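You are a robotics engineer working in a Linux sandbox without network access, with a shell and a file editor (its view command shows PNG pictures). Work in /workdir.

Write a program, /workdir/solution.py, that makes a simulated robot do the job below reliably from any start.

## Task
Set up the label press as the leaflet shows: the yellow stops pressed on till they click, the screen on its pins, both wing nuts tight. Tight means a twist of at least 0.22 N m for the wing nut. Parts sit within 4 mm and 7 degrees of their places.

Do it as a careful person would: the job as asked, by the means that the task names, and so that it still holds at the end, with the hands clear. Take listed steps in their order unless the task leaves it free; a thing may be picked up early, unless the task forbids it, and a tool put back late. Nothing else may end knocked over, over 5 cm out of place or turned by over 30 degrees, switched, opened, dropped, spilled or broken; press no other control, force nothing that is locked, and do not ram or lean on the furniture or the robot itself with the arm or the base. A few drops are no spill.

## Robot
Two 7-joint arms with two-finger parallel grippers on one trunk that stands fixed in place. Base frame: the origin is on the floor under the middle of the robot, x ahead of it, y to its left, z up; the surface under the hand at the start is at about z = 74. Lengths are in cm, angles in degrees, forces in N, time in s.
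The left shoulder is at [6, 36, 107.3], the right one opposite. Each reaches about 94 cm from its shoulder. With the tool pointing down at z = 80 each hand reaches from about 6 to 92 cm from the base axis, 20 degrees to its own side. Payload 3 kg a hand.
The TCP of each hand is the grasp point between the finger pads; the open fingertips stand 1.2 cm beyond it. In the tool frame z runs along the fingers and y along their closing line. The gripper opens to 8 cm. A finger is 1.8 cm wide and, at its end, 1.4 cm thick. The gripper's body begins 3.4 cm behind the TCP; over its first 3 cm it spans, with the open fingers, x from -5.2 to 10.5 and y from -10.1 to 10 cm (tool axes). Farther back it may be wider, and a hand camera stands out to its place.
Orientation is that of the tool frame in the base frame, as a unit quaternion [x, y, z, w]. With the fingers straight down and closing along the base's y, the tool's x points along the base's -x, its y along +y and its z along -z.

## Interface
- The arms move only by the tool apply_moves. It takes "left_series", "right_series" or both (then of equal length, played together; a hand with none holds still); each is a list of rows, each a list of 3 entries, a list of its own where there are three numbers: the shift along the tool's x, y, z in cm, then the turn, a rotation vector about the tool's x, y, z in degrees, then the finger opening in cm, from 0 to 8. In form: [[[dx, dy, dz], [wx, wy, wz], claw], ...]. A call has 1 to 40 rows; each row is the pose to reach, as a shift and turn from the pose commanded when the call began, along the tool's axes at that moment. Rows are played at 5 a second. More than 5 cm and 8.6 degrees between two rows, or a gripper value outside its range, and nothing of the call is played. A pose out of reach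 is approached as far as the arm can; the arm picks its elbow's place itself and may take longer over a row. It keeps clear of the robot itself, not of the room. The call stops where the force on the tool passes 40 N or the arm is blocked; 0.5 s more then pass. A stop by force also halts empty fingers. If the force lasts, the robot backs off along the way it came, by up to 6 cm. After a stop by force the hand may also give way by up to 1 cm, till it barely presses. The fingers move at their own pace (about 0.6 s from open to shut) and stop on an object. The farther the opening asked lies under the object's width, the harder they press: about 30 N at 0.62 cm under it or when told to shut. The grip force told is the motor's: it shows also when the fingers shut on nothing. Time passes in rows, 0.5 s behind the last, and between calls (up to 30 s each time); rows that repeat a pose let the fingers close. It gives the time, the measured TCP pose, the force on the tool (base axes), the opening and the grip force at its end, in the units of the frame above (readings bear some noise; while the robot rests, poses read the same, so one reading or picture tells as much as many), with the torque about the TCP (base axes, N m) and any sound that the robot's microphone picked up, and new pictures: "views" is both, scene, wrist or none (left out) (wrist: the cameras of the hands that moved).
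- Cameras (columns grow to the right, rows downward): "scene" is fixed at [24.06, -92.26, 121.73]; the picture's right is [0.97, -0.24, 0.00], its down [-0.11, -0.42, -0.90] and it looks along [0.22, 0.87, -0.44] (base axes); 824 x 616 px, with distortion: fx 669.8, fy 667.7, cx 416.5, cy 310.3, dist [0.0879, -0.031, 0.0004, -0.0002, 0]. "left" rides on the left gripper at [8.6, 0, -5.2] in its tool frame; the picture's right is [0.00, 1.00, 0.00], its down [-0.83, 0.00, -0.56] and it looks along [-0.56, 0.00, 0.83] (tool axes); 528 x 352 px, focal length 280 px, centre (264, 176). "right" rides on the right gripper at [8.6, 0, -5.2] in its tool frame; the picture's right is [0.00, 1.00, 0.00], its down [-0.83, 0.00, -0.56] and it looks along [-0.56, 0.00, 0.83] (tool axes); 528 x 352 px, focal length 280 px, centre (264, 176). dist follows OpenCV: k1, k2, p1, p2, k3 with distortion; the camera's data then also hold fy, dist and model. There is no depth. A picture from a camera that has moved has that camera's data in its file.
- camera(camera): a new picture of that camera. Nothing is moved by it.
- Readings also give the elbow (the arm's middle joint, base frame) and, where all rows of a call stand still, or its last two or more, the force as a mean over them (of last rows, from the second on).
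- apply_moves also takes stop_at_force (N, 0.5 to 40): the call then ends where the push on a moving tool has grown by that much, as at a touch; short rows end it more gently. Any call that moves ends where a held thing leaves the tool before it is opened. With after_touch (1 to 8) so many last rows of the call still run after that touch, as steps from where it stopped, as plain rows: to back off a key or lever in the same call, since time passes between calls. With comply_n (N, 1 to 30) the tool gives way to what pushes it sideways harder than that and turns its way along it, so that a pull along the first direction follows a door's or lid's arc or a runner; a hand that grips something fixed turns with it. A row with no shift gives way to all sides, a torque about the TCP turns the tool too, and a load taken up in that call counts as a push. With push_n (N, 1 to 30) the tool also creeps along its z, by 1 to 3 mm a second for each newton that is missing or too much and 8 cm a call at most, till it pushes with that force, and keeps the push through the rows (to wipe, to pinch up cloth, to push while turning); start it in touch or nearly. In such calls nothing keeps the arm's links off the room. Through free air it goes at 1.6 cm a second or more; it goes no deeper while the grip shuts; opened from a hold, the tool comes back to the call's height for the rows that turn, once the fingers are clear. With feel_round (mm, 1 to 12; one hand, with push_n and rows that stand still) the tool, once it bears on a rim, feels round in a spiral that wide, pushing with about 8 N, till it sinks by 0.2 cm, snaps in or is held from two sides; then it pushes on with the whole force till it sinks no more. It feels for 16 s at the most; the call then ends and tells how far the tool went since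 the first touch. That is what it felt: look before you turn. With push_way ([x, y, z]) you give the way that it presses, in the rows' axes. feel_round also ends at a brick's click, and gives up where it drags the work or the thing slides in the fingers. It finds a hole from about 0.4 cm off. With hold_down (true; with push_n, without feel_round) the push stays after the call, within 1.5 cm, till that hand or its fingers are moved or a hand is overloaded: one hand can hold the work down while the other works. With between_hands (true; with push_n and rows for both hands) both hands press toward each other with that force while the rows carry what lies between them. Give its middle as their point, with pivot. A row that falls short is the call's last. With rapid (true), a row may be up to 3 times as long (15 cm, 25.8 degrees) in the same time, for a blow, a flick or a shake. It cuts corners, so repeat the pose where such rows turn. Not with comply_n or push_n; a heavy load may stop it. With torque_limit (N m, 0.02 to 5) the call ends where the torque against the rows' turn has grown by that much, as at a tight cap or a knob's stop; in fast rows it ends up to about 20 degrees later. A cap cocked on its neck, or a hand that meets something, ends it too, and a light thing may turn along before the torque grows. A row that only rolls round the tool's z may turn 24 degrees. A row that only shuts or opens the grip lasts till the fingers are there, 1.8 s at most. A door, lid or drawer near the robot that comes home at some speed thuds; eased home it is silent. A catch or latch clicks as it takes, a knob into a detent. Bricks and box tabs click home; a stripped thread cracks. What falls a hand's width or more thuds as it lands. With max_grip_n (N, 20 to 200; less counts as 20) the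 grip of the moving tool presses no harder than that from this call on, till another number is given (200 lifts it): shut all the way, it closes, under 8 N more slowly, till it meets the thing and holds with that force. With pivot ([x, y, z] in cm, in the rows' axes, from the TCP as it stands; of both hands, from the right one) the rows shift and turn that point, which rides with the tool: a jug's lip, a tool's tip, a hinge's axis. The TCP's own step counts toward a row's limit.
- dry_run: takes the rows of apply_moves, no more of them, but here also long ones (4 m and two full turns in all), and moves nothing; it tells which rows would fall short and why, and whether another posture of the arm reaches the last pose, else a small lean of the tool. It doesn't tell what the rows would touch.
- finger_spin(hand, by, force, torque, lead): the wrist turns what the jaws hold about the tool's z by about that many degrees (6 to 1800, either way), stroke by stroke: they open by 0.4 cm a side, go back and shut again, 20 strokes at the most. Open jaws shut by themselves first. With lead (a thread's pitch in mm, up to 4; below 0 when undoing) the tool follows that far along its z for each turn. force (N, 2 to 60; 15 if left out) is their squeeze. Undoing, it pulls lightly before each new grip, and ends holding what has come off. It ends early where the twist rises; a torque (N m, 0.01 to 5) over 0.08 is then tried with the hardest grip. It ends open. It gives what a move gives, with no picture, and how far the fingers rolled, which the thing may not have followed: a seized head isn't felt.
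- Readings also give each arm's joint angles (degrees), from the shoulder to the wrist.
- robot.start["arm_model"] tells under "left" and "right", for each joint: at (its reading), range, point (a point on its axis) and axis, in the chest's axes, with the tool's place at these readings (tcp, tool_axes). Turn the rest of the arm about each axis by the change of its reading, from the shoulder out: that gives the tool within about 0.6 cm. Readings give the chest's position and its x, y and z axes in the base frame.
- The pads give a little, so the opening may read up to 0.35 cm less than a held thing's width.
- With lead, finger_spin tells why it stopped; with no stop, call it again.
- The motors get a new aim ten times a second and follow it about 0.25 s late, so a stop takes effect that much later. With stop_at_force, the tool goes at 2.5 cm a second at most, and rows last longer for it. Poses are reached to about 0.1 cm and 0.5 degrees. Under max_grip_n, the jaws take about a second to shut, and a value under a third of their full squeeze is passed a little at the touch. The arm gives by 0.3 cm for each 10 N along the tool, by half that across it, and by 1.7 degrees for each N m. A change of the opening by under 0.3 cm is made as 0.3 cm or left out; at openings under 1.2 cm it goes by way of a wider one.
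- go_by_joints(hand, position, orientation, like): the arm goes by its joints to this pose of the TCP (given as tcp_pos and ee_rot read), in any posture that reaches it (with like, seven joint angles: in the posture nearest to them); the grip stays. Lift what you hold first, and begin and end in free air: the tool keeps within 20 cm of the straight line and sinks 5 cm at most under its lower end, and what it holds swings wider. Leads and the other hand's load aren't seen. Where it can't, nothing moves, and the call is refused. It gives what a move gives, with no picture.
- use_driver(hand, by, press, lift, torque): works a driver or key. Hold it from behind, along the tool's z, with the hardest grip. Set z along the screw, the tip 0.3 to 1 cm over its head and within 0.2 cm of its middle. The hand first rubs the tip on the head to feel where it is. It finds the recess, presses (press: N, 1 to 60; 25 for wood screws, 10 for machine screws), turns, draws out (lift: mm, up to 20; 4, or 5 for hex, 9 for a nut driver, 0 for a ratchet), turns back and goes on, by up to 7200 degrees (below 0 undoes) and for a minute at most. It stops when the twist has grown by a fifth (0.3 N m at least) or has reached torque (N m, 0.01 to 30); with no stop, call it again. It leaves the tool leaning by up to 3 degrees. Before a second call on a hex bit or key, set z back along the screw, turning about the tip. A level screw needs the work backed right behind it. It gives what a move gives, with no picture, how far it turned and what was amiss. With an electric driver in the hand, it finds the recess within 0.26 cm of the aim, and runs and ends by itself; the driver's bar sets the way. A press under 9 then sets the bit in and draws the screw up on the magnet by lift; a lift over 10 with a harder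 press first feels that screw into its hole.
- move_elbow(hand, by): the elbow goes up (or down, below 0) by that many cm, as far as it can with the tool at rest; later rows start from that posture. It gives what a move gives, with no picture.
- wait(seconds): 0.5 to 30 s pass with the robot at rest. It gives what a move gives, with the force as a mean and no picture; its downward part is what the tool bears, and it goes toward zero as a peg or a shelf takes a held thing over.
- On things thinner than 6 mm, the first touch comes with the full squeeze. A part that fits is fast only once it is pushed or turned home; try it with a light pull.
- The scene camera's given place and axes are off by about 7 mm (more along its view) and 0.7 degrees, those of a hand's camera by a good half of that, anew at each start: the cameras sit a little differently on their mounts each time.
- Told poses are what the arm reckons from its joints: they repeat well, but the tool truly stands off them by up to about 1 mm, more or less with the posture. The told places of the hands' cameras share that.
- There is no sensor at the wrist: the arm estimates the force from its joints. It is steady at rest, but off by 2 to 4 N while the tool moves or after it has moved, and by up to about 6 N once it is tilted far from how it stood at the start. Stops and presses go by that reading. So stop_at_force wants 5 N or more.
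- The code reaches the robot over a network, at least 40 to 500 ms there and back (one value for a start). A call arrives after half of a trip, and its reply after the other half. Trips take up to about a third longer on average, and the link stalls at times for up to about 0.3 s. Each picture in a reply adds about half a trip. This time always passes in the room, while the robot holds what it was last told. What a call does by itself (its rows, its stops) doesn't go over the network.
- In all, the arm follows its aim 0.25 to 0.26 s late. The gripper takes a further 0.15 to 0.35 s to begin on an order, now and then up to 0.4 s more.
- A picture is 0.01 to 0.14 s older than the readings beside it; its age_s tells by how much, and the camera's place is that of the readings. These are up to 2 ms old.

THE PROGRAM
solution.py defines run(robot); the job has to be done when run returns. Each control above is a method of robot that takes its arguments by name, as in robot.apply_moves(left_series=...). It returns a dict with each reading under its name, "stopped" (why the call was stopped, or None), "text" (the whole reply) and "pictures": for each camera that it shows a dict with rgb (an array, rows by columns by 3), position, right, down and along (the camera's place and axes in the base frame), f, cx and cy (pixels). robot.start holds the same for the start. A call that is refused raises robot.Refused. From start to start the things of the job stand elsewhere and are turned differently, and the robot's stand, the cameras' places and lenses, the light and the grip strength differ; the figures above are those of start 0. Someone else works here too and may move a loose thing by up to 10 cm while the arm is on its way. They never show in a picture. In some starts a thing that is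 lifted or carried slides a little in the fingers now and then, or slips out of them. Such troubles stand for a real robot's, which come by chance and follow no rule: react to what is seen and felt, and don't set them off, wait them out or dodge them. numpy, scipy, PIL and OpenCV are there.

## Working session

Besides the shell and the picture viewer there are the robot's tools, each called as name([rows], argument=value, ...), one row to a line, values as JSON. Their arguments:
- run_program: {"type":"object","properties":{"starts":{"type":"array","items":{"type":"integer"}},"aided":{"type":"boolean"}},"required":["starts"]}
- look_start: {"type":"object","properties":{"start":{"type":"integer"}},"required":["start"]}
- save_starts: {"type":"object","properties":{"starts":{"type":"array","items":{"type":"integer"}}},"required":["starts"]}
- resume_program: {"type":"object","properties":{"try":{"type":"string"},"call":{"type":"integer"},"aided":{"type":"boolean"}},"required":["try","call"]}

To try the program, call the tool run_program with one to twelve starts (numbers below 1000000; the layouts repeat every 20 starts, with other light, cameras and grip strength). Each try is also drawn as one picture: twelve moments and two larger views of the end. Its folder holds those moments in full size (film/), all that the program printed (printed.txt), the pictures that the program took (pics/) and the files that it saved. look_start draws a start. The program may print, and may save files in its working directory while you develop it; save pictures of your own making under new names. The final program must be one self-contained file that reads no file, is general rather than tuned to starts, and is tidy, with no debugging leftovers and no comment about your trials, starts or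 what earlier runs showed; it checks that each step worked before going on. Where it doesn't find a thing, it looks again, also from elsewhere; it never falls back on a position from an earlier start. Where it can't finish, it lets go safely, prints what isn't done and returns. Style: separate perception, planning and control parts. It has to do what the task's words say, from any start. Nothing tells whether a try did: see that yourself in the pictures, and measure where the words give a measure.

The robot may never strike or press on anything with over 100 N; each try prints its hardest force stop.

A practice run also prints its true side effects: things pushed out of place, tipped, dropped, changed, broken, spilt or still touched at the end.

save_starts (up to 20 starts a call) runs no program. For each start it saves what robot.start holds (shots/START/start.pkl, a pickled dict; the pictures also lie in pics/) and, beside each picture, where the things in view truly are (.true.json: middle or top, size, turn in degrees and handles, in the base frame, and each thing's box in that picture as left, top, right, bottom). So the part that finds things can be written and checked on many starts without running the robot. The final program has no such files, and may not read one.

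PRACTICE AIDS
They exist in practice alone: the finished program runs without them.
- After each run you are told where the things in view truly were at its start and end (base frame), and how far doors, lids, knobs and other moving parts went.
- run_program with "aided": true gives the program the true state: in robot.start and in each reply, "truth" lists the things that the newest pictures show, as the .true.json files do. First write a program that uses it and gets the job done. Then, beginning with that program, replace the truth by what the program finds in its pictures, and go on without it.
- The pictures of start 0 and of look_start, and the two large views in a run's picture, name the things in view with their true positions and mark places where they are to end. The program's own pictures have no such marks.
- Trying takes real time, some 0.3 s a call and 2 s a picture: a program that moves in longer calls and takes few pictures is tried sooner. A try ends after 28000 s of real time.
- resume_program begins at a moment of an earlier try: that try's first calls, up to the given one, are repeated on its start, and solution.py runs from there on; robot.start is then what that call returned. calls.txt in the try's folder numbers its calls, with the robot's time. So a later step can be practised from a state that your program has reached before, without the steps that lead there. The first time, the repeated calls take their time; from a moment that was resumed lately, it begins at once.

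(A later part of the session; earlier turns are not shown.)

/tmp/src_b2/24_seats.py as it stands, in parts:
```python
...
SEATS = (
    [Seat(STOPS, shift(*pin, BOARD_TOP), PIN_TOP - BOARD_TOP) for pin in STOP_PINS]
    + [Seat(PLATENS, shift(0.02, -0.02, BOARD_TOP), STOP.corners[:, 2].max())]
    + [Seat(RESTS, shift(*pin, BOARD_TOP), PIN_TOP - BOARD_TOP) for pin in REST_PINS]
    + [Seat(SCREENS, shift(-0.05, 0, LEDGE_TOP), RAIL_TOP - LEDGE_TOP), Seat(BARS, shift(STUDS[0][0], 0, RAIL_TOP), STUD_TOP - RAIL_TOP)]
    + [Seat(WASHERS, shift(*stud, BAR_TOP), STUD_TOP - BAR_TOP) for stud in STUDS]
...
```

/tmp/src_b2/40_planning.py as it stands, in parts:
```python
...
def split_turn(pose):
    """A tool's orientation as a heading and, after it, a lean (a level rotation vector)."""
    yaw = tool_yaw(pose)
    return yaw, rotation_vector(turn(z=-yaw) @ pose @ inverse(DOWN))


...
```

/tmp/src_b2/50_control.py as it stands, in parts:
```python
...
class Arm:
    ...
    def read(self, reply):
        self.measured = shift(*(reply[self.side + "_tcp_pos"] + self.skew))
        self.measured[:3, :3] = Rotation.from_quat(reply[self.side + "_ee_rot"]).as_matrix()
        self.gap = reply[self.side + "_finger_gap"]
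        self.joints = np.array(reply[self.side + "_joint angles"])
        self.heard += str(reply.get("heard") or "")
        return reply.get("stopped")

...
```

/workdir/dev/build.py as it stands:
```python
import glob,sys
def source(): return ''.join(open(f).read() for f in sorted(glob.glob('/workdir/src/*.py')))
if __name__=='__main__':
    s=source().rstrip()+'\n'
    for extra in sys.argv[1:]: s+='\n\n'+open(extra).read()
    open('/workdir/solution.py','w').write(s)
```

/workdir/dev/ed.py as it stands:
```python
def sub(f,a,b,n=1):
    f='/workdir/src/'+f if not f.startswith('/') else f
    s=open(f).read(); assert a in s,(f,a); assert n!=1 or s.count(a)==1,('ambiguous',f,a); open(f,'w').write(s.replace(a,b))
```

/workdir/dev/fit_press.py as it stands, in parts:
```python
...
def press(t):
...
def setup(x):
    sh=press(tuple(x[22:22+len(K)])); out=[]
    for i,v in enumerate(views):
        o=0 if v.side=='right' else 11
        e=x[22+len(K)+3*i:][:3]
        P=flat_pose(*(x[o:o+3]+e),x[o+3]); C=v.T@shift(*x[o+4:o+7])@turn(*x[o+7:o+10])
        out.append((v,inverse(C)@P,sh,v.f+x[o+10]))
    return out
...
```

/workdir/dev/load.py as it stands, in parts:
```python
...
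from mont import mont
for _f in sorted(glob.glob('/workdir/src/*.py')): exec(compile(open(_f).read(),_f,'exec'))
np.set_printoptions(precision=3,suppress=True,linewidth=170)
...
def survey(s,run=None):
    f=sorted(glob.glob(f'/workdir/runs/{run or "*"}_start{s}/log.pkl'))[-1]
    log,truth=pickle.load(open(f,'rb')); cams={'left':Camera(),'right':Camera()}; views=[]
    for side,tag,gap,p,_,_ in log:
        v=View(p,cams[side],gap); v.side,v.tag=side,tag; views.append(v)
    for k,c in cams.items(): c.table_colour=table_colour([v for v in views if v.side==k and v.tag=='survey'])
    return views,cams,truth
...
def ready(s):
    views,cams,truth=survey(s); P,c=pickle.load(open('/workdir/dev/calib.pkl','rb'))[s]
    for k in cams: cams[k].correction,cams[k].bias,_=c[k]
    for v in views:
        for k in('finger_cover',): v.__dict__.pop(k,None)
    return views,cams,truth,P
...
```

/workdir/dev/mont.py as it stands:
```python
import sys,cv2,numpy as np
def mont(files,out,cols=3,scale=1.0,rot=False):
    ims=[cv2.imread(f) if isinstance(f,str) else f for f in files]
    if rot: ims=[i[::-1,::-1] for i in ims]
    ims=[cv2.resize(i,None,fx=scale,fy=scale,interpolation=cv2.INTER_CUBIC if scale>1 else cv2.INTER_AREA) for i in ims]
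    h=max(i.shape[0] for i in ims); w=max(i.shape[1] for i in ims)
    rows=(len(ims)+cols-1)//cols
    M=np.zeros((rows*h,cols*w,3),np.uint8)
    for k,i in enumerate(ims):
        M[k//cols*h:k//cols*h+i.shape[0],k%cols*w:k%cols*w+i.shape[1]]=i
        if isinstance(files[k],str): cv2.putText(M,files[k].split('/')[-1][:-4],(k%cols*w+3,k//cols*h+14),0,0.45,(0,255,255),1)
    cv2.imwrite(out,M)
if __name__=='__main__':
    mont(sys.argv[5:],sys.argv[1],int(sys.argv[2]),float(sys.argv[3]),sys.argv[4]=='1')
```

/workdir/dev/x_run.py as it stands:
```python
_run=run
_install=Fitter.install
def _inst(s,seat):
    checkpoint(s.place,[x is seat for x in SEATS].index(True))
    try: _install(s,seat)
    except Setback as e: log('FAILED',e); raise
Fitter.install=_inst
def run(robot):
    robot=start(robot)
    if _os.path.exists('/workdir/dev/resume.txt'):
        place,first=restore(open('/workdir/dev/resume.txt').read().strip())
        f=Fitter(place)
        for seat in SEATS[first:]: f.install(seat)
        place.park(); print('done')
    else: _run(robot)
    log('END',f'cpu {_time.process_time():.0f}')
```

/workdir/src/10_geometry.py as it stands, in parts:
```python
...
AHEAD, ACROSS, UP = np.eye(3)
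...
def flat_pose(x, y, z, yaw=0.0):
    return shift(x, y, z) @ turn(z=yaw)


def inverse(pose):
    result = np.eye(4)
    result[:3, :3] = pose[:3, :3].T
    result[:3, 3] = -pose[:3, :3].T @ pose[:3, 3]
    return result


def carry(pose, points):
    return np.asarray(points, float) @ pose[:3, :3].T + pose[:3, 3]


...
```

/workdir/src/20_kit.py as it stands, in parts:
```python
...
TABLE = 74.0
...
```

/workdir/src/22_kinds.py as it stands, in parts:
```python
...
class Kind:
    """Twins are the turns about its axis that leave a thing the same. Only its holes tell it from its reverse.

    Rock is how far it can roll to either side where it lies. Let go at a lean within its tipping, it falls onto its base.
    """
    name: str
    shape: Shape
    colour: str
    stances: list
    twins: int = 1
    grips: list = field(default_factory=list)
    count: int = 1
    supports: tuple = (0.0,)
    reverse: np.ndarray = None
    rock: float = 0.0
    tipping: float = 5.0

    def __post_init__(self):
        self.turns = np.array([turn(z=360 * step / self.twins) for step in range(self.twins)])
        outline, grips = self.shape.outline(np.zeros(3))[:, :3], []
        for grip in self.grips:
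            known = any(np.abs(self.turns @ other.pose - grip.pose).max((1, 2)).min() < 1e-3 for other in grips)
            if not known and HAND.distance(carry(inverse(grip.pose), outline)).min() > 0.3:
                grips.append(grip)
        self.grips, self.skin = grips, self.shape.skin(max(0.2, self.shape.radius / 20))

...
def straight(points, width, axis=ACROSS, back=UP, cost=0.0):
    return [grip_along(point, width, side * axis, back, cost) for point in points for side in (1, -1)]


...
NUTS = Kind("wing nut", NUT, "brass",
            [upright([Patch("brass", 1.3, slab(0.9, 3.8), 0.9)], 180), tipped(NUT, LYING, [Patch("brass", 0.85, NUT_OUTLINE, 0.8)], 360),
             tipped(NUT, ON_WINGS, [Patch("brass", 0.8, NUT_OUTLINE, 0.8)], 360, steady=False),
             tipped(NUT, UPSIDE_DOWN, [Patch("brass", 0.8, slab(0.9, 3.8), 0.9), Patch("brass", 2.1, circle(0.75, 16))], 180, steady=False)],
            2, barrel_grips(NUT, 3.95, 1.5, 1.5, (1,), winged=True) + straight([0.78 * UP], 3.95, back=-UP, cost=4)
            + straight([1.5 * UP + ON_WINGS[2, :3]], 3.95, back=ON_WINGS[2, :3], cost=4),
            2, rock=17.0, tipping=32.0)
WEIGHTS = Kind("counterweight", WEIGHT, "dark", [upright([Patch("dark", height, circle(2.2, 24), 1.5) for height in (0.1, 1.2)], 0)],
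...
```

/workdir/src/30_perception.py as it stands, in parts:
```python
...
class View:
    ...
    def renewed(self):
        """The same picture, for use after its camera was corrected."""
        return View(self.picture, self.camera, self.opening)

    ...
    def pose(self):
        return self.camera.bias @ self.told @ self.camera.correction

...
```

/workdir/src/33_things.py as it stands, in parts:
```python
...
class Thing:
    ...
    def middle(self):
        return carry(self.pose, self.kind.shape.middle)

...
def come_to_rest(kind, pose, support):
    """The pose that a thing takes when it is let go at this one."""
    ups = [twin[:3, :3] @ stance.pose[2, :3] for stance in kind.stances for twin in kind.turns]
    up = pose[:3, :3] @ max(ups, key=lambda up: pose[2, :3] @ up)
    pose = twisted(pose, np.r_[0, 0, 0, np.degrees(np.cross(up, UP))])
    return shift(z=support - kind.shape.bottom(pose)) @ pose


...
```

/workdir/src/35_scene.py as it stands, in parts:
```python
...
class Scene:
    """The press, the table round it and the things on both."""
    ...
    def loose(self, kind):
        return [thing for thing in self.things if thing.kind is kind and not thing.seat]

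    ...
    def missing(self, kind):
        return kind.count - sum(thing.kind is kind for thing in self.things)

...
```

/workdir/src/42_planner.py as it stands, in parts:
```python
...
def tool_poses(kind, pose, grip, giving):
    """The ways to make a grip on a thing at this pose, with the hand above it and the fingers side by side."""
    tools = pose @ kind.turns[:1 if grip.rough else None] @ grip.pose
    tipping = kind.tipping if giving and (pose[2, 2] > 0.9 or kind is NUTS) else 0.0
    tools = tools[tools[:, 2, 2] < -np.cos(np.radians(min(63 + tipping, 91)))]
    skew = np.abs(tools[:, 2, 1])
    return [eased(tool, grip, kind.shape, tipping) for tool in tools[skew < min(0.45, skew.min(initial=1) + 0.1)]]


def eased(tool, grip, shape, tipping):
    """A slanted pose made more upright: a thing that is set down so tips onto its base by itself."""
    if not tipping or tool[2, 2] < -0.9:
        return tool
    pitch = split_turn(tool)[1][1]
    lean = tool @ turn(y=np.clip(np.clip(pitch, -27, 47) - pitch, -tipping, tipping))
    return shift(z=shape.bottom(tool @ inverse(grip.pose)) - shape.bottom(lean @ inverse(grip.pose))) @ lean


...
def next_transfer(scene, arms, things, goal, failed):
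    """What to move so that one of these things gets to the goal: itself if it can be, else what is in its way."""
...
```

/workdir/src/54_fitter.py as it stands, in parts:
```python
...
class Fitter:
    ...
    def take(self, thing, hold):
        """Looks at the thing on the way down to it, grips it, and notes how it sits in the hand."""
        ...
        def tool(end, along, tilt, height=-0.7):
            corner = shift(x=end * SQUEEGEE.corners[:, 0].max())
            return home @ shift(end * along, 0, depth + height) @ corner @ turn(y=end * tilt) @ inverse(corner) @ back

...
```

```bash
cd /workdir; cat dev/offplan.py | head -60; ls runs/*/log.pkl | wc -l; cat dev/x_drag.py
```

```text
exec(open('/workdir/dev/load.py').read())
K={k.name:k for k in Scene.ORDER}
class R: pass
def setup(s):
    P,th,cl,edge,bare=pickle.load(open(f'/tmp/scene{s}.pkl','rb')); sc=Scene(P); sc.edge,sc.bare=edge,bare
    sc.things=[Thing(K[n],T) for n,T in th]; sc.clutter=[(Shape([Prism(c,0,13)]),shift(z=TABLE)) for c in cl]
    r=R(); r.start=pickle.load(open(f'/workdir/shots/{s}/start.pkl','rb'))
    truth=survey(s)[2]
    for t in sc.loose(STOPS):
        tr=min([q for q in truth if 'stop' in q['name']],key=lambda q:np.linalg.norm(t.middle-q['centre']))
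        if abs(wrap(heading(t.pose[:,2])-tr['yaw']+90))>90: t.pose=t.pose@STOPS.reverse
    return sc,[Arm(r,'left'),Arm(r,'right')]
if __name__=='__main__':
  for s in map(int,sys.argv[1:]):
    sc,arms=setup(s); o=[]; t0=time.time()
    for seat in SEATS:
        th=sc.loose(seat.kind)[0]; x=seat.kind.name.split()[-1][:3]+':'
        for n in range(6):
            tr=next_transfer(sc,arms,sc.loose(seat.kind),sc.press@seat.pose,[])
            if tr: th=tr.thing; x+='~'*tr.take.grip.rough+(th.kind is not seat.kind)*f'({th.kind.name})'
            if tr is None: x+='NONE'+str(carry(inverse(sc.press),th.middle)[:2].round()); break
            p=split_turn(tr.take.tool)[1][1]
            x+=tr.take.arm.side[0].upper()+(f'/' if p>5 else '\\' if p<-5 else '')+(f'{tr.take.cost:.0f}' if tr.take.cost>7 else '')+(f'>{tr.give.cost:.0f}' if tr.give.cost>7 else '')
            T=tr.give.tool@inverse(tr.give.grip.pose)
            if tr.final: break
            T=come_to_rest(th.kind,T,TABLE)
            th.pose=T; sc.things.remove(th); sc.things.insert(0,th)
        th.pose,th.seat=sc.press@seat.pose,seat; o.append(x)
    print(s,*o,f'{time.time()-t0:.0f}s',flush=True)
22
def _play(f):
    def g(s,poses,**k):
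        r=f(s,poses,**k)
        if k and _DR[0]: log('play',k,len(poses),'goal',poses[-1][:3,3],'at',s.measured[:3,3],'F',_F(s),r and r[:60])
        return r
    return g
Arm.play=_play(Arm.play); _DR=[1]
def run(robot):
    robot=start(robot)
    place,_=restore(open('/workdir/dev/resume.txt').read().strip())
    f=Fitter(place); sc=place.scene
    sc.things=[t for t in sc.things if t.kind is not STOPS or t.middle[0]>50]; STOPS.count=1
    try: f.install(SEATS[0])
    except Setback as e: log('FAILED',e)
```

```bash
cd /workdir; cat dev/prep.py; ls /tmp/scene*.pkl | wc -l; ls /tmp/*.py | head -40
```

```text
exec(open('/workdir/dev/load.py').read())
out={}
for s in range(20):
    views,cams,truth=survey(s); sv=[v for v in views if v.tag=='survey']
    f=Chart(sv,(20,-45),(100,30),0.5).find(PRESS_PATCHES,TABLE,np.arange(-45,46,3),20); P=f[0][1]; Q={}
    for k,c in cams.items(): Q[k]=calibrate(c,[v for v in views if v.side==k and v.tag=='tour'],P)
    if any(q is None for q in Q.values()): print(s,'FAIL',Q,sum(v.tag=='tour' for v in views)); Q={k:(q if q is not None else P) for k,q in Q.items()}
    P=flat_pose(*(Q['left'][:2,3]+Q['right'][:2,3])/2,TABLE,np.mean([heading(q[:,0]) for q in Q.values()]))
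    for k,c in cams.items(): c.bias=shift(*(P[:3,3]-Q[k][:3,3]))
    out[s]=(P,{k:(c.correction,c.bias,c.table_colour) for k,c in cams.items()})
    print(s,round(float(f[0][0]),2),P[:2,3].round(1),round(heading(P[:,0]),1),'bias',cams['left'].bias[:3,3].round(2),cams['right'].bias[2,3].round(2),'dyaw',round(heading(Q['left'][:,0])-heading(Q['right'][:,0]),2),'max corr',np.abs([pose_error(c.correction) for c in cams.values()]).max(0).round(1),sum(v.tag=='tour' for v in views))
pickle.dump(out,open('/workdir/dev/calib.pkl','wb'))
20
/tmp/a.py
/tmp/c1.py
/tmp/c2.py
/tmp/d1.py
/tmp/d2.py
/tmp/d3.py
/tmp/e.py
/tmp/f1.py
/tmp/f2.py
/tmp/f3.py
/tmp/k.py
/tmp/l0.py
/tmp/l1.py
/tmp/l2.py
/tmp/l3.py
/tmp/l4.py
/tmp/lib.py
/tmp/m1.py
/tmp/q.py
/tmp/s.py
/tmp/t.py
/tmp/v.py
```

```bash
cd /workdir; cat > dev/regress.py <<'EOF'
import os; os.environ['OMP_NUM_THREADS']=os.environ['OPENBLAS_NUM_THREADS']='1'
exec(open('/workdir/dev/load.py').read())
cv2.setNumThreads(1)
from multiprocessing import Pool
def one(s):
    views,cams,truth,P=ready(s); sc=Scene(P); t0=time.time(); sc.survey([v.renewed() for v in views if v.tag=='survey']); o=[]
    for kind in Scene.ORDER:
        if sc.missing(kind): o.append(f'MISSING {kind.name}')
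    for t in sc.things:
        c=[q['centre'] for q in truth if t.kind.name.split()[-1] in q['name'] and 'centre' in q]
        if t.kind.grips and c:
            d=np.linalg.norm(np.array(c)-t.middle,axis=1).min()
            if d>.55 or t.quality<.45 or t.askew: o.append(f"{t.kind.name} d{d:.1f} q{t.quality:.2f}{' askew'*t.askew}")
        if t.kind is NUTS and abs(t.pose[2,2])>.5: o.append(f'nut up {t.pose[2,2]:.1f}')
    pickle.dump((P,[(t.kind.name,t.pose) for t in sc.things],[c.solids[0].polygon for c,_ in sc.clutter],sc.edge,sc.bare),open(f'/tmp/scene{s}.pkl','wb'))
    return s,f'{time.time()-t0:.0f}s',o
for r in Pool(2).map(one,list(map(int,sys.argv[1:])) or range(20),1): print(*r)
EOF
time python3 dev/regress.py; cat > /tmp/v.py <<'EOF'
__name__='x'
exec(open('/workdir/dev/offplan.py').read())
sc,arms=setup(1); th=sc.loose(NUTS)[0]
for yaw in (0,70):
  th.pose=flat_pose(*th.middle[:2],TABLE,yaw)@NUTS.stances[3].pose
  for n in range(4):
    tr=next_transfer(sc,arms,[th],sc.press@SEATS[10].pose,[])
    T=tr.give.tool@inverse(tr.give.grip.pose)
    print(tr.take.arm.side,round(tr.take.cost),round(tr.give.cost),split_turn(tr.take.tool)[1].round(),split_turn(tr.give.tool)[1].round(),tr.give.tool[2,3].round(2),T[2,:3].round(2),tr.final)
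    if tr.final: break
    th.pose=come_to_rest(NUTS,T,TABLE)
EOF
python3 /tmp/v.py
```

```text
0 8s []
1 7s ['MISSING leaflet']
2 7s ['MISSING leaflet']
3 8s []
4 11s []
5 8s []
6 8s ['MISSING leaflet']
7 8s []
8 8s ['MISSING leaflet']
9 9s ['MISSING leaflet']
10 8s []
11 8s ['MISSING leaflet']
12 11s ['MISSING leaflet']
13 8s ['MISSING leaflet']
14 7s ['MISSING leaflet']
15 12s ['squeegee d0.8 q0.48']
16 7s ['MISSING leaflet']
17 8s ['MISSING leaflet']
18 11s ['MISSING leaflet']
19 9s ['MISSING leaflet']
right 15 4 [0. 0. 0.] [0. 0. 0.] 75.32 [-0.  0. -1.] False
right 4 4 [0. 0. 0.] [0. 0. 0.] 75.32 [ 0.  0. -1.] False
right 4 4 [0. 0. 0.] [0. 0. 0.] 75.32 [ 0.  0. -1.] False
right 4 4 [0. 0. 0.] [0. 0. 0.] 75.32 [ 0.  0. -1.] False
right 0 0 [-0. -0. -0.] [-0.  0.  0.] 75.9 [-0.  0. -1.] False
right 5 4 [0. 0. 0.] [ 0.  0. -0.] 75.32 [ 0.  0. -1.] False
right 4 4 [ 0. -0. -0.] [ 0.  0. -0.] 75.32 [ 0. -0. -1.] False
right 4 4 [-0.  0. -0.] [ 0.  0. -0.] 75.32 [ 0.  0. -1.] False
real	1m29.251s
user	2m51.342s
sys	0m1.084s
```

```bash
cd /workdir; python3 - <<'EOF'
exec(open('/workdir/dev/ed.py').read())
sub('22_kinds.py','straight([0.78 * UP], 3.95, back=-UP, cost=4)','straight([(0.5, 0, 0.45)], 3.95, back=-UP, cost=4)')
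EOF
python3 /tmp/v.py; sed 's|/workdir/src/\*.py|/tmp/src_b2/*.py|' dev/load.py > /tmp/load_old.py; sed 's|/workdir/dev/load.py|/tmp/load_old.py|; s|/tmp/scene{s}|/tmp/oldscene{s}|' dev/regress.py > /tmp/regress_old.py; python3 /tmp/regress_old.py 1 2 6 8
```

```text
right 14 4 [-0.  0.  0.] [ 0.  0. -0.] 75.65 [-0.  0. -1.] False
right 4 4 [ 0.  0. -0.] [ 0.  0. -0.] 75.65 [-0.  0. -1.] False
right 4 4 [ 0.  0. -0.] [ 0.  0. -0.] 75.65 [-0.  0. -1.] False
right 4 4 [ 0.  0. -0.] [ 0.  0. -0.] 75.65 [-0.  0. -1.] False
right 0 1 [-0. -0. -0.] [ 0. -0.  0.] 75.9 [-0.  0. -1.] False
right 4 4 [-0. -0. -0.] [ 0.  0. -0.] 75.65 [-0.  0. -1.] False
right 4 4 [ 0.  0. -0.] [-0. -0. -0.] 75.65 [ 0.  0. -1.] False
right 4 4 [ 0.  0. -0.] [-0.  0. -0.] 75.65 [ 0.  0. -1.] False
1 8s ['MISSING leaflet', 'wing nut d0.1 q0.41']
2 8s ['MISSING leaflet', 'wing nut d0.4 q0.40']
6 8s ['MISSING leaflet']
8 8s ['MISSING leaflet']
```

```bash
cd /workdir; python3 - <<'EOF'
exec(open('/workdir/dev/ed.py').read())
sub('42_planner.py','''    tipping = kind.tipping if giving and (pose[2, 2] > 0.9 or kind is NUTS) else 0.0''','''    tipping = giving * (kind.tipping if pose[2, 2] > 0.9 else kind.toppling)''')
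sub('22_kinds.py','''    tipping: float = 5.0
''','''    tipping: float = 5.0
    toppling: float = 0.0
''')
sub('22_kinds.py','''Let go at a lean within its tipping, it falls onto its base.
''','''Let go at a lean within its tipping, it falls onto its base,
    and within its toppling onto its side.
''')
sub('22_kinds.py','rock=17.0, tipping=32.0)','rock=17.0, tipping=32.0, toppling=43.0)')
sub('42_planner.py','''a thing that is set down so tips onto its base by itself.''','''a thing that is set down so tips the rest of the way by itself.''')
EOF
python3 /tmp/v.py; (python3 dev/offplan.py 0 2 4 6 8 10 12 14 16 18 > /tmp/p0.txt & python3 dev/offplan.py 1 3 5 7 9 11 13 15 17 19 > /tmp/p1.txt; wait); sort -n /tmp/p0.txt /tmp/p1.txt
```

```text
right 15 5 [0. 0. 0.] [ 0. 47. -0.] 75.62 [ 0.73  0.   -0.68] False
right 5 6 [-0.  0.  0.] [ -0. -27.   0.] 75.61 [-1.    0.   -0.09] False
right 6 14 [ 0. -0. -0.] [ 0. 58.  0.] 76.57 [0.53 0.   0.85] False
right 0 1 [-0.  2.  0.] [-0.  0.  0.] 82.52 [0. 0. 1.] True
right 4 5 [ 0. -0.  0.] [ 0. 47. -0.] 75.62 [ 0.73  0.   -0.68] False
right 5 6 [-0.  0.  0.] [ -0. -27.   0.] 75.61 [-1.    0.   -0.09] False
right 6 14 [ 0. -0. -0.] [ 0. 58.  0.] 76.57 [0.53 0.   0.85] False
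right 0 1 [-0.  2.  0.] [-0.  0.  0.] 82.52 [0. 0. 1.] True
1 sto:R15L/R sto:R/R\R sto:R/12>8R\R pla:L res:L res:R scr:L12>12L bar:R was:R was:R nut:R17R nut:RRR cou:L cou:R pot:L squ:R 45s
3 sto:R\R sto:R/8R sto:R\R8 pla:L/17>8L res:L>8 res:L25 scr:R12 bar:R was:R was:R nut:R20RR nut:LRR cou:L cou:L11 pot:L squ:R 29s
5 sto:R/12>8R\R sto:L12L\L sto:R16R\8R pla:L res:L>8 res:R scr:L11 bar:R was:R was:R nut:RRL13 nut:~L/9LL9 cou:L7 cou:R pot:L/L squ:R 49s
7 sto:R/10>9R/R sto:RR/R sto:R/23R pla:L res:R8 res:R scr:L bar:R was:R was:R nut:R10L11 nut:R/9RR cou:L10 cou:L15 pot:L/L squ:R 31s
9 sto:RR/R sto:R\R sto:RR/R pla:L res:R res:R20 scr:L bar:R was:R was:R nut:RRR nut:~L7LR cou:R cou:R pot:L squ:R7 22s
11 sto:R\13R sto:R\R sto:~R/21>16RR/R pla:L res:R9 res:R12 scr:R bar:R was:R was:R nut:R9RR nut:RR cou:R cou:R pot:L/R squ:R 26sTraceback (most recent call last):
  File "/workdir/dev/offplan.py", line 20, in <module>
    if tr: th=tr.thing; x+='~'*tr.take.grip.rough+(th.kind is not seat.kind)*f'({th.kind.name})'
                               ^^^^^^^^^^^^^^^^^^
AttributeError: 'NoneType' object has no attribute 'rough'
Traceback (most recent call last):
  File "/workdir/dev/offplan.py", line 20, in <module>
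    if tr: th=tr.thing; x+='~'*tr.take.grip.rough+(th.kind is not seat.kind)*f'({th.kind.name})'
                               ^^^^^^^^^^^^^^^^^^
AttributeError: 'NoneType' object has no attribute 'rough'
```

```bash
cd /workdir; python3 - <<'EOF'
s=open('/workdir/dev/offplan.py').read()
s=s.replace("            if tr: th=","            if tr and tr.dragged: x+='DRAG'+str(carry(inverse(sc.press),tr.thing.middle)[:2].round()); th=tr.thing; break\n            if tr: th=")
open('/workdir/dev/offplan.py','w').write(s)
EOF
sed 's|/workdir/dev/load.py|/tmp/load_old.py|' dev/offplan.py > /tmp/offplan_old.py
export OMP_NUM_THREADS=1 OPENBLAS_NUM_THREADS=1
(python3 dev/offplan.py 0 2 4 6 8 10 12 > /tmp/p0.txt & (python3 dev/offplan.py 13 14 15 16 17 18 19 > /tmp/p1.txt; python3 /tmp/offplan_old.py 1 9 | sed 's/^/OLD /' >> /tmp/p1.txt); wait); sort -n /tmp/p0.txt /tmp/p1.txt
```

```text
0 sto:L21L\L sto:L22L\L sto:DRAG[17. -1.] pla:L res:L res:L18 scr:R bar:R10>10 was:R was:R nut:R/25>11RR nut:~R9>8R11R cou:R11 cou:R14 pot:R squ:R 51s
OLD 1 sto:R15L/R sto:R/R\R sto:R/12>8R\R pla:L res:L res:R scr:L12>12L bar:R was:R was:R nut:R17R nut:RRR cou:L cou:R pot:L squ:R 45s
OLD 9 sto:RR/R sto:R\R sto:RR/R pla:L res:R res:R20 scr:L bar:R was:R was:R nut:RRR nut:~L7LR cou:R cou:R pot:L squ:R7 25s
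2 sto:RR\R sto:R8L\R sto:R/12>12L\L pla:L res:L res:R scr:L bar:R was:R was:R nut:R12R nut:R18L9>7R cou:R cou:R pot:L squ:R 42s
4 sto:R\R sto:RL/L8 sto:~R17>11RL/L8 pla:L res:R/R res:R>12 scr:L bar:R was:R was:R nut:L13L nut:~R\15>9RR cou:L7 cou:R pot:L/R squ:R\R/>80 64s
6 sto:R/7R sto:LR\L sto:R\L pla:L res:R11 res:R scr:L bar:R was:R was:R nut:RL nut:R/R8R cou:L8 cou:R pot:L squ:R 27s
8 sto:L21R\R sto:R\15R sto:R\20R pla:L res:R res:R scr:L bar:R was:R was:R nut:~RRR nut:~L>9R7R cou:L cou:L pot:L squ:R14 21s
10 sto:R/14>8R\R7 sto:R/20>11R/R sto:~RRR/R pla:L res:R8 res:L18 scr:L bar:R was:R was:R nut:L17LR nut:R14R cou:L cou:R pot:L19 squ:R 60s
12 sto:RR\R sto:RR\R sto:~RRR\R pla:L res:R res:L scr:L bar:R was:R was:R nut:RR nut:R13R cou:L>11 cou:L>9 pot:L squ:R 29s
13 sto:R\15R/7R sto:RR\R sto:R/11>8R/R pla:L res:R res:DRAG[20.  4.] scr:L bar:R was:R was:R nut:R10R nut:~LLL cou:R cou:R pot:L squ:R/9R\>79 65s
14 sto:R13R/R sto:R\R/R sto:R/R pla:L res:R res:~R26>14L scr:L bar:R was:R was:R nut:R9R nut:R15R cou:R23 cou:L pot:R squ:R 36s
15 sto:R18>7R\R sto:RR\R sto:L12L\L pla:L res:L res:L scr:L bar:R was:R was:R nut:R11R nut:~LR16R cou:L19 cou:L8 pot:L/L squ:~R8>8RR/R\>79 65s
16 sto:R/9>8R\R sto:RR\R sto:R/12R8 pla:L res:R res:R scr:L bar:R10>10 was:R was:R nut:R35>8RR nut:~LLR cou:L/9>8R cou:R pot:R squ:R/9>79 46s
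17 sto:RR\R sto:LL\L sto:L22>9L\L pla:L8 res:L8 res:R scr:L bar:R was:R was:R nut:R/19>11RR nut:R20R cou:R cou:L20 pot:L squ:R/21>33 55s
18 sto:R14R\R sto:RR/R sto:R\R pla:L17 res:L res:R scr:L bar:R was:R was:R nut:L/25>11LL nut:L10L9 cou:L cou:R14 pot:L20 squ:R/18>33 46s
19 sto:R\R sto:R\R sto:R/7R pla:L res:R/R res:R scr:L bar:R was:R was:R nut:R18R nut:~L8L7R cou:R cou:~R17>11R pot:L squ:R 26s
```

```bash
cd /workdir; ls dev/resume.txt 2>/dev/null; python3 dev/build.py dev/harness.py dev/x_run.py
```

```text
(no output)
```

run_program(starts=[20,33,35,36])

```text
start 20: the program ran to its end; ended at 1595 s after 518 calls; force stops 1, the hardest at 40 N; side effects: none; picture: runs/032_start20/film.png
truly, at the start (base frame, cm): white platen middle [53.4, 44.8, 75.0], turned 48.0 degrees; rubber screen rest middle [28.2, -19.6, 75.1], turned 96.0 degrees; rubber screen rest middle [30.8, -24.5, 75.1], turned -11.0 degrees; printing screen middle [49.6, 24.0, 75.0], turned -89.0 degrees; clamp bar middle [60.7, -26.2, 75.5], turned -91.0 degrees; thick washer middle [59.0, -37.4, 75.3], turned -91.0 degrees; counterweight middle [35.6, 23.4, 74.6], turned -146.0 degrees; thick washer middle [58.9, -42.8, 75.3], turned -91.0 degrees; counterweight middle [27.4, 22.7, 74.6], turned -141.0 degrees; squeegee middle [43.8, -30.6, 77.0], turned 18.0 degrees; ink pot middle [59.9, 12.1, 76.8], turned -179.0 degrees; yellow lay stop middle [58.6, -4.4, 74.7], turned -72.0 degrees; yellow lay stop middle [29.7, -13.3, 74.7], turned -126.0 degrees; yellow lay stop middle [29.8, -6.6, 74.7], turned 64.0 degrees; wing nut middle [29.1, 4.0, 74.7], turned -63.0 degrees; wing nut middle [31.8, -45.5, 74.7], turned -65.0 degrees
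truly, at the end (base frame, cm): white platen middle [53.4, 44.8, 75.0], turned 48.0 degrees; rubber screen rest middle [28.2, -19.6, 75.1], turned 96.0 degrees; rubber screen rest middle [30.8, -24.5, 75.1], turned -11.0 degrees; printing screen middle [49.6, 24.0, 75.0], turned -89.0 degrees; clamp bar middle [60.7, -26.2, 75.5], turned -91.0 degrees; thick washer middle [59.0, -37.4, 75.3], turned -91.0 degrees; counterweight middle [35.6, 23.4, 74.6], turned -146.0 degrees; thick washer middle [58.9, -42.8, 75.3], turned -91.0 degrees; counterweight middle [27.4, 22.7, 74.6], turned -141.0 degrees; squeegee middle [43.8, -30.6, 77.0], turned 18.0 degrees; ink pot middle [59.9, 12.1, 76.8], turned -179.0 degrees; yellow lay stop middle [45.0, 0.7, 76.6], turned 160.0 degrees; yellow lay stop middle [28.1, -5.0, 75.1], turned 179.0 degrees; wing nut middle [29.1, 4.0, 74.7], turned -63.0 degrees; wing nut middle [31.8, -45.5, 74.7], turned -65.0 degrees; slotted block middle [42.5, -41.5, 75.5], turned -90.0 degrees
truly, parts that move: hinged press rail turns from 0 (shut) to 35 (open) degrees: -0 at the start, -0 to -0 on the way, -0 at the end
Stopped, as the yellow stop could not be brought to its place. Not done: yellow stop, yellow stop, platen, rubber rest, rubber rest, screen, clamp bar, washer, washer, wing nut, wing nut, counterweight, counterweight, ink pot, squeegee.

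start 33: the program ran to its end; ended at 1606 s after 651 calls; force stops 2, the hardest at 40 N; side effects: none; picture: runs/032_start33/film.png
truly, at the start (base frame, cm): white platen middle [66.3, 36.1, 75.0], turned 91.0 degrees; rubber screen rest middle [71.8, -8.9, 75.1], turned 178.0 degrees; rubber screen rest middle [51.7, -43.9, 75.1], turned 24.0 degrees; printing screen middle [65.4, 17.0, 75.0], turned -96.0 degrees; clamp bar middle [65.4, -36.5, 75.5], turned -89.0 degrees; thick washer middle [64.0, -47.7, 75.3], turned -89.0 degrees; counterweight middle [38.8, 1.3, 74.6], turned -66.0 degrees; thick washer middle [64.1, -53.1, 75.3], turned -89.0 degrees; counterweight middle [49.8, 8.2, 74.6], turned -142.0 degrees; squeegee middle [42.3, -50.8, 74.9], turned -36.0 degrees; ink pot middle [45.5, 21.4, 76.8], turned -107.0 degrees; yellow lay stop middle [37.1, -46.9, 74.7], turned -135.0 degrees; yellow lay stop middle [48.9, -60.3, 74.7], turned -157.0 degrees; yellow lay stop middle [39.3, -23.2, 74.7], turned 180.0 degrees; wing nut middle [39.2, -9.5, 74.7], turned -47.0 degrees; wing nut middle [54.6, -37.8, 74.7], turned -63.0 degrees
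truly, at the end (base frame, cm): white platen middle [52.0, -13.0, 76.5], turned 91.0 degrees; rubber screen rest middle [44.1, -18.0, 76.6], turned -151.0 degrees; rubber screen rest middle [44.0, -8.1, 76.6], turned 25.0 degrees; printing screen middle [52.0, -13.0, 78.8], turned -90.0 degrees; clamp bar middle [62.1, -12.9, 80.1], turned 90.0 degrees; thick washer middle [62.0, -17.9, 80.5], turned -89.0 degrees; counterweight middle [68.6, -13.0, 80.4], turned -66.0 degrees; thick washer middle [62.0, -8.0, 80.5], turned 0.0 degrees; counterweight middle [68.6, -13.0, 79.2], turned 173.0 degrees; squeegee middle [51.0, -25.4, 78.9], turned 90.0 degrees; ink pot middle [50.9, -0.9, 78.3], turned 178.0 degrees; wing nut middle [62.0, -18.0, 81.7], turned 36.0 degrees; wing nut middle [62.0, -8.0, 81.7], turned 12.0 degrees; slotted block middle [52.5, -51.5, 75.5], turned -90.0 degrees; ribbed rest middle [65.4, -42.0, 74.6], turned -89.0 degrees
The press is set up.

start 35: the program ran to its end; ended at 1874 s after 730 calls; force stops 0; side effects: none; picture: runs/032_start35/film.png
truly, at the start (base frame, cm): white platen middle [63.9, 51.4, 75.0], turned 168.0 degrees; rubber screen rest middle [64.4, -8.4, 75.1], turned 10.0 degrees; rubber screen rest middle [32.5, -13.6, 75.1], turned -32.0 degrees; printing screen middle [57.9, 28.8, 75.0], turned -97.0 degrees; clamp bar middle [58.6, -29.8, 75.5], turned -76.0 degrees; thick washer middle [59.9, -41.1, 75.3], turned -76.0 degrees; counterweight middle [39.7, 25.7, 74.6], turned 75.0 degrees; thick washer middle [61.2, -46.3, 75.3], turned -76.0 degrees; counterweight middle [45.9, 51.8, 74.6], turned 82.0 degrees; squeegee middle [66.8, -44.9, 75.7], turned -166.0 degrees; ink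 pot middle [36.3, 37.9, 76.8], turned 92.0 degrees; yellow lay stop middle [43.6, -23.0, 74.7], turned -135.0 degrees; yellow lay stop middle [63.1, -12.2, 74.7], turned -104.0 degrees; yellow lay stop middle [31.3, 6.7, 74.7], turned 51.0 degrees; wing nut middle [49.5, -20.5, 74.7], turned 17.0 degrees; hinged press rail middle [58.6, 2.0, 78.5], turned to -0.0 degrees (shut 0.0, open 35.0)
truly, at the end (base frame, cm): rubber screen rest middle [39.0, -3.1, 76.6], turned 153.0 degrees; rubber screen rest middle [39.0, 7.0, 76.6], turned -33.0 degrees; printing screen middle [47.0, 2.1, 78.8], turned -90.0 degrees; clamp bar middle [57.0, 2.1, 80.1], turned 90.0 degrees; thick washer middle [57.0, 7.0, 80.5], turned 0.0 degrees; counterweight middle [63.6, 2.0, 80.4], turned 89.0 degrees; thick washer middle [57.0, -2.9, 80.5], turned -90.0 degrees; counterweight middle [63.7, 2.0, 79.2], turned 82.0 degrees; squeegee middle [45.9, -10.6, 78.9], turned -90.0 degrees; ink pot middle [46.0, 14.1, 78.3], turned 18.0 degrees; yellow lay stop middle [44.0, 5.7, 76.6], turned 169.0 degrees; wing nut middle [57.0, 7.0, 81.7], turned 32.0 degrees; wing nut middle [57.0, -3.0, 81.7], turned -166.0 degrees; slotted block middle [47.5, -36.5, 75.5], turned -90.0 degrees; ribbed rest middle [59.8, -35.1, 74.6], turned -76.0 degrees; felt pad middle [40.5, -89.0, 74.4], turned -90.0 degrees
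truly, parts that move: hinged press rail turns from 0 (shut) to 35 (open) degrees: -0 at the start, -0 to -0 on the way, -0 at the end
The press is set up.

start 36: the program ran to its end; ended at 1918 s after 791 calls; force stops 0; side effects: none; picture: runs/032_start36/film.png
truly, at the start (base frame, cm): white platen middle [49.1, 23.4, 75.0], turned 123.0 degrees; rubber screen rest middle [64.5, -58.2, 75.1], turned -53.0 degrees; rubber screen rest middle [56.3, -35.1, 75.1], turned -143.0 degrees; printing screen middle [69.4, 23.2, 75.0], turned 7.0 degrees; clamp bar middle [65.0, -34.5, 75.5], turned -90.0 degrees; thick washer middle [63.5, -45.7, 75.3], turned -90.0 degrees; counterweight middle [39.2, 3.6, 74.6], turned 90.0 degrees; thick washer middle [63.5, -51.1, 75.3], turned -90.0 degrees; counterweight middle [39.0, 43.8, 74.6], turned -63.0 degrees; squeegee middle [74.8, -33.1, 77.0], turned 41.0 degrees; ink pot middle [46.1, 12.4, 76.8], turned -122.0 degrees; yellow lay stop middle [42.3, -47.5, 74.7], turned -176.0 degrees; yellow lay stop middle [41.4, -28.1, 74.7], turned -66.0 degrees; yellow lay stop middle [70.9, -20.4, 74.7], turned 72.0 degrees; wing nut middle [49.8, -25.3, 74.7], turned 62.0 degrees; wing nut middle [38.6, -19.6, 74.7], turned -21.0 degrees
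truly, at the end (base frame, cm): white platen middle [52.0, -8.0, 76.5], turned 90.0 degrees; rubber screen rest middle [44.0, -3.1, 76.6], turned -52.0 degrees; rubber screen rest middle [43.9, -13.0, 76.6], turned -143.0 degrees; printing screen middle [52.0, -8.0, 78.8], turned -90.0 degrees; clamp bar middle [62.0, -7.9, 80.1], turned -90.0 degrees; thick washer middle [62.0, -13.0, 80.5], turned -69.0 degrees; counterweight middle [68.5, -8.0, 79.2], turned -105.0 degrees; thick washer middle [62.0, -2.9, 80.5], turned -178.0 degrees; counterweight middle [68.6, -7.9, 80.4], turned -105.0 degrees; squeegee middle [51.0, -20.4, 78.9], turned 90.0 degrees; ink pot middle [50.7, 4.1, 78.3], turned -42.0 degrees; wing nut middle [62.0, -3.0, 81.7], turned 15.0 degrees; wing nut middle [62.0, -13.0, 81.7], turned -170.0 degrees; slotted block middle [52.5, -46.5, 75.5], turned -90.0 degrees; ribbed rest middle [65.1, -39.9, 74.6], turned -90.0 degrees
The press is set up.
```

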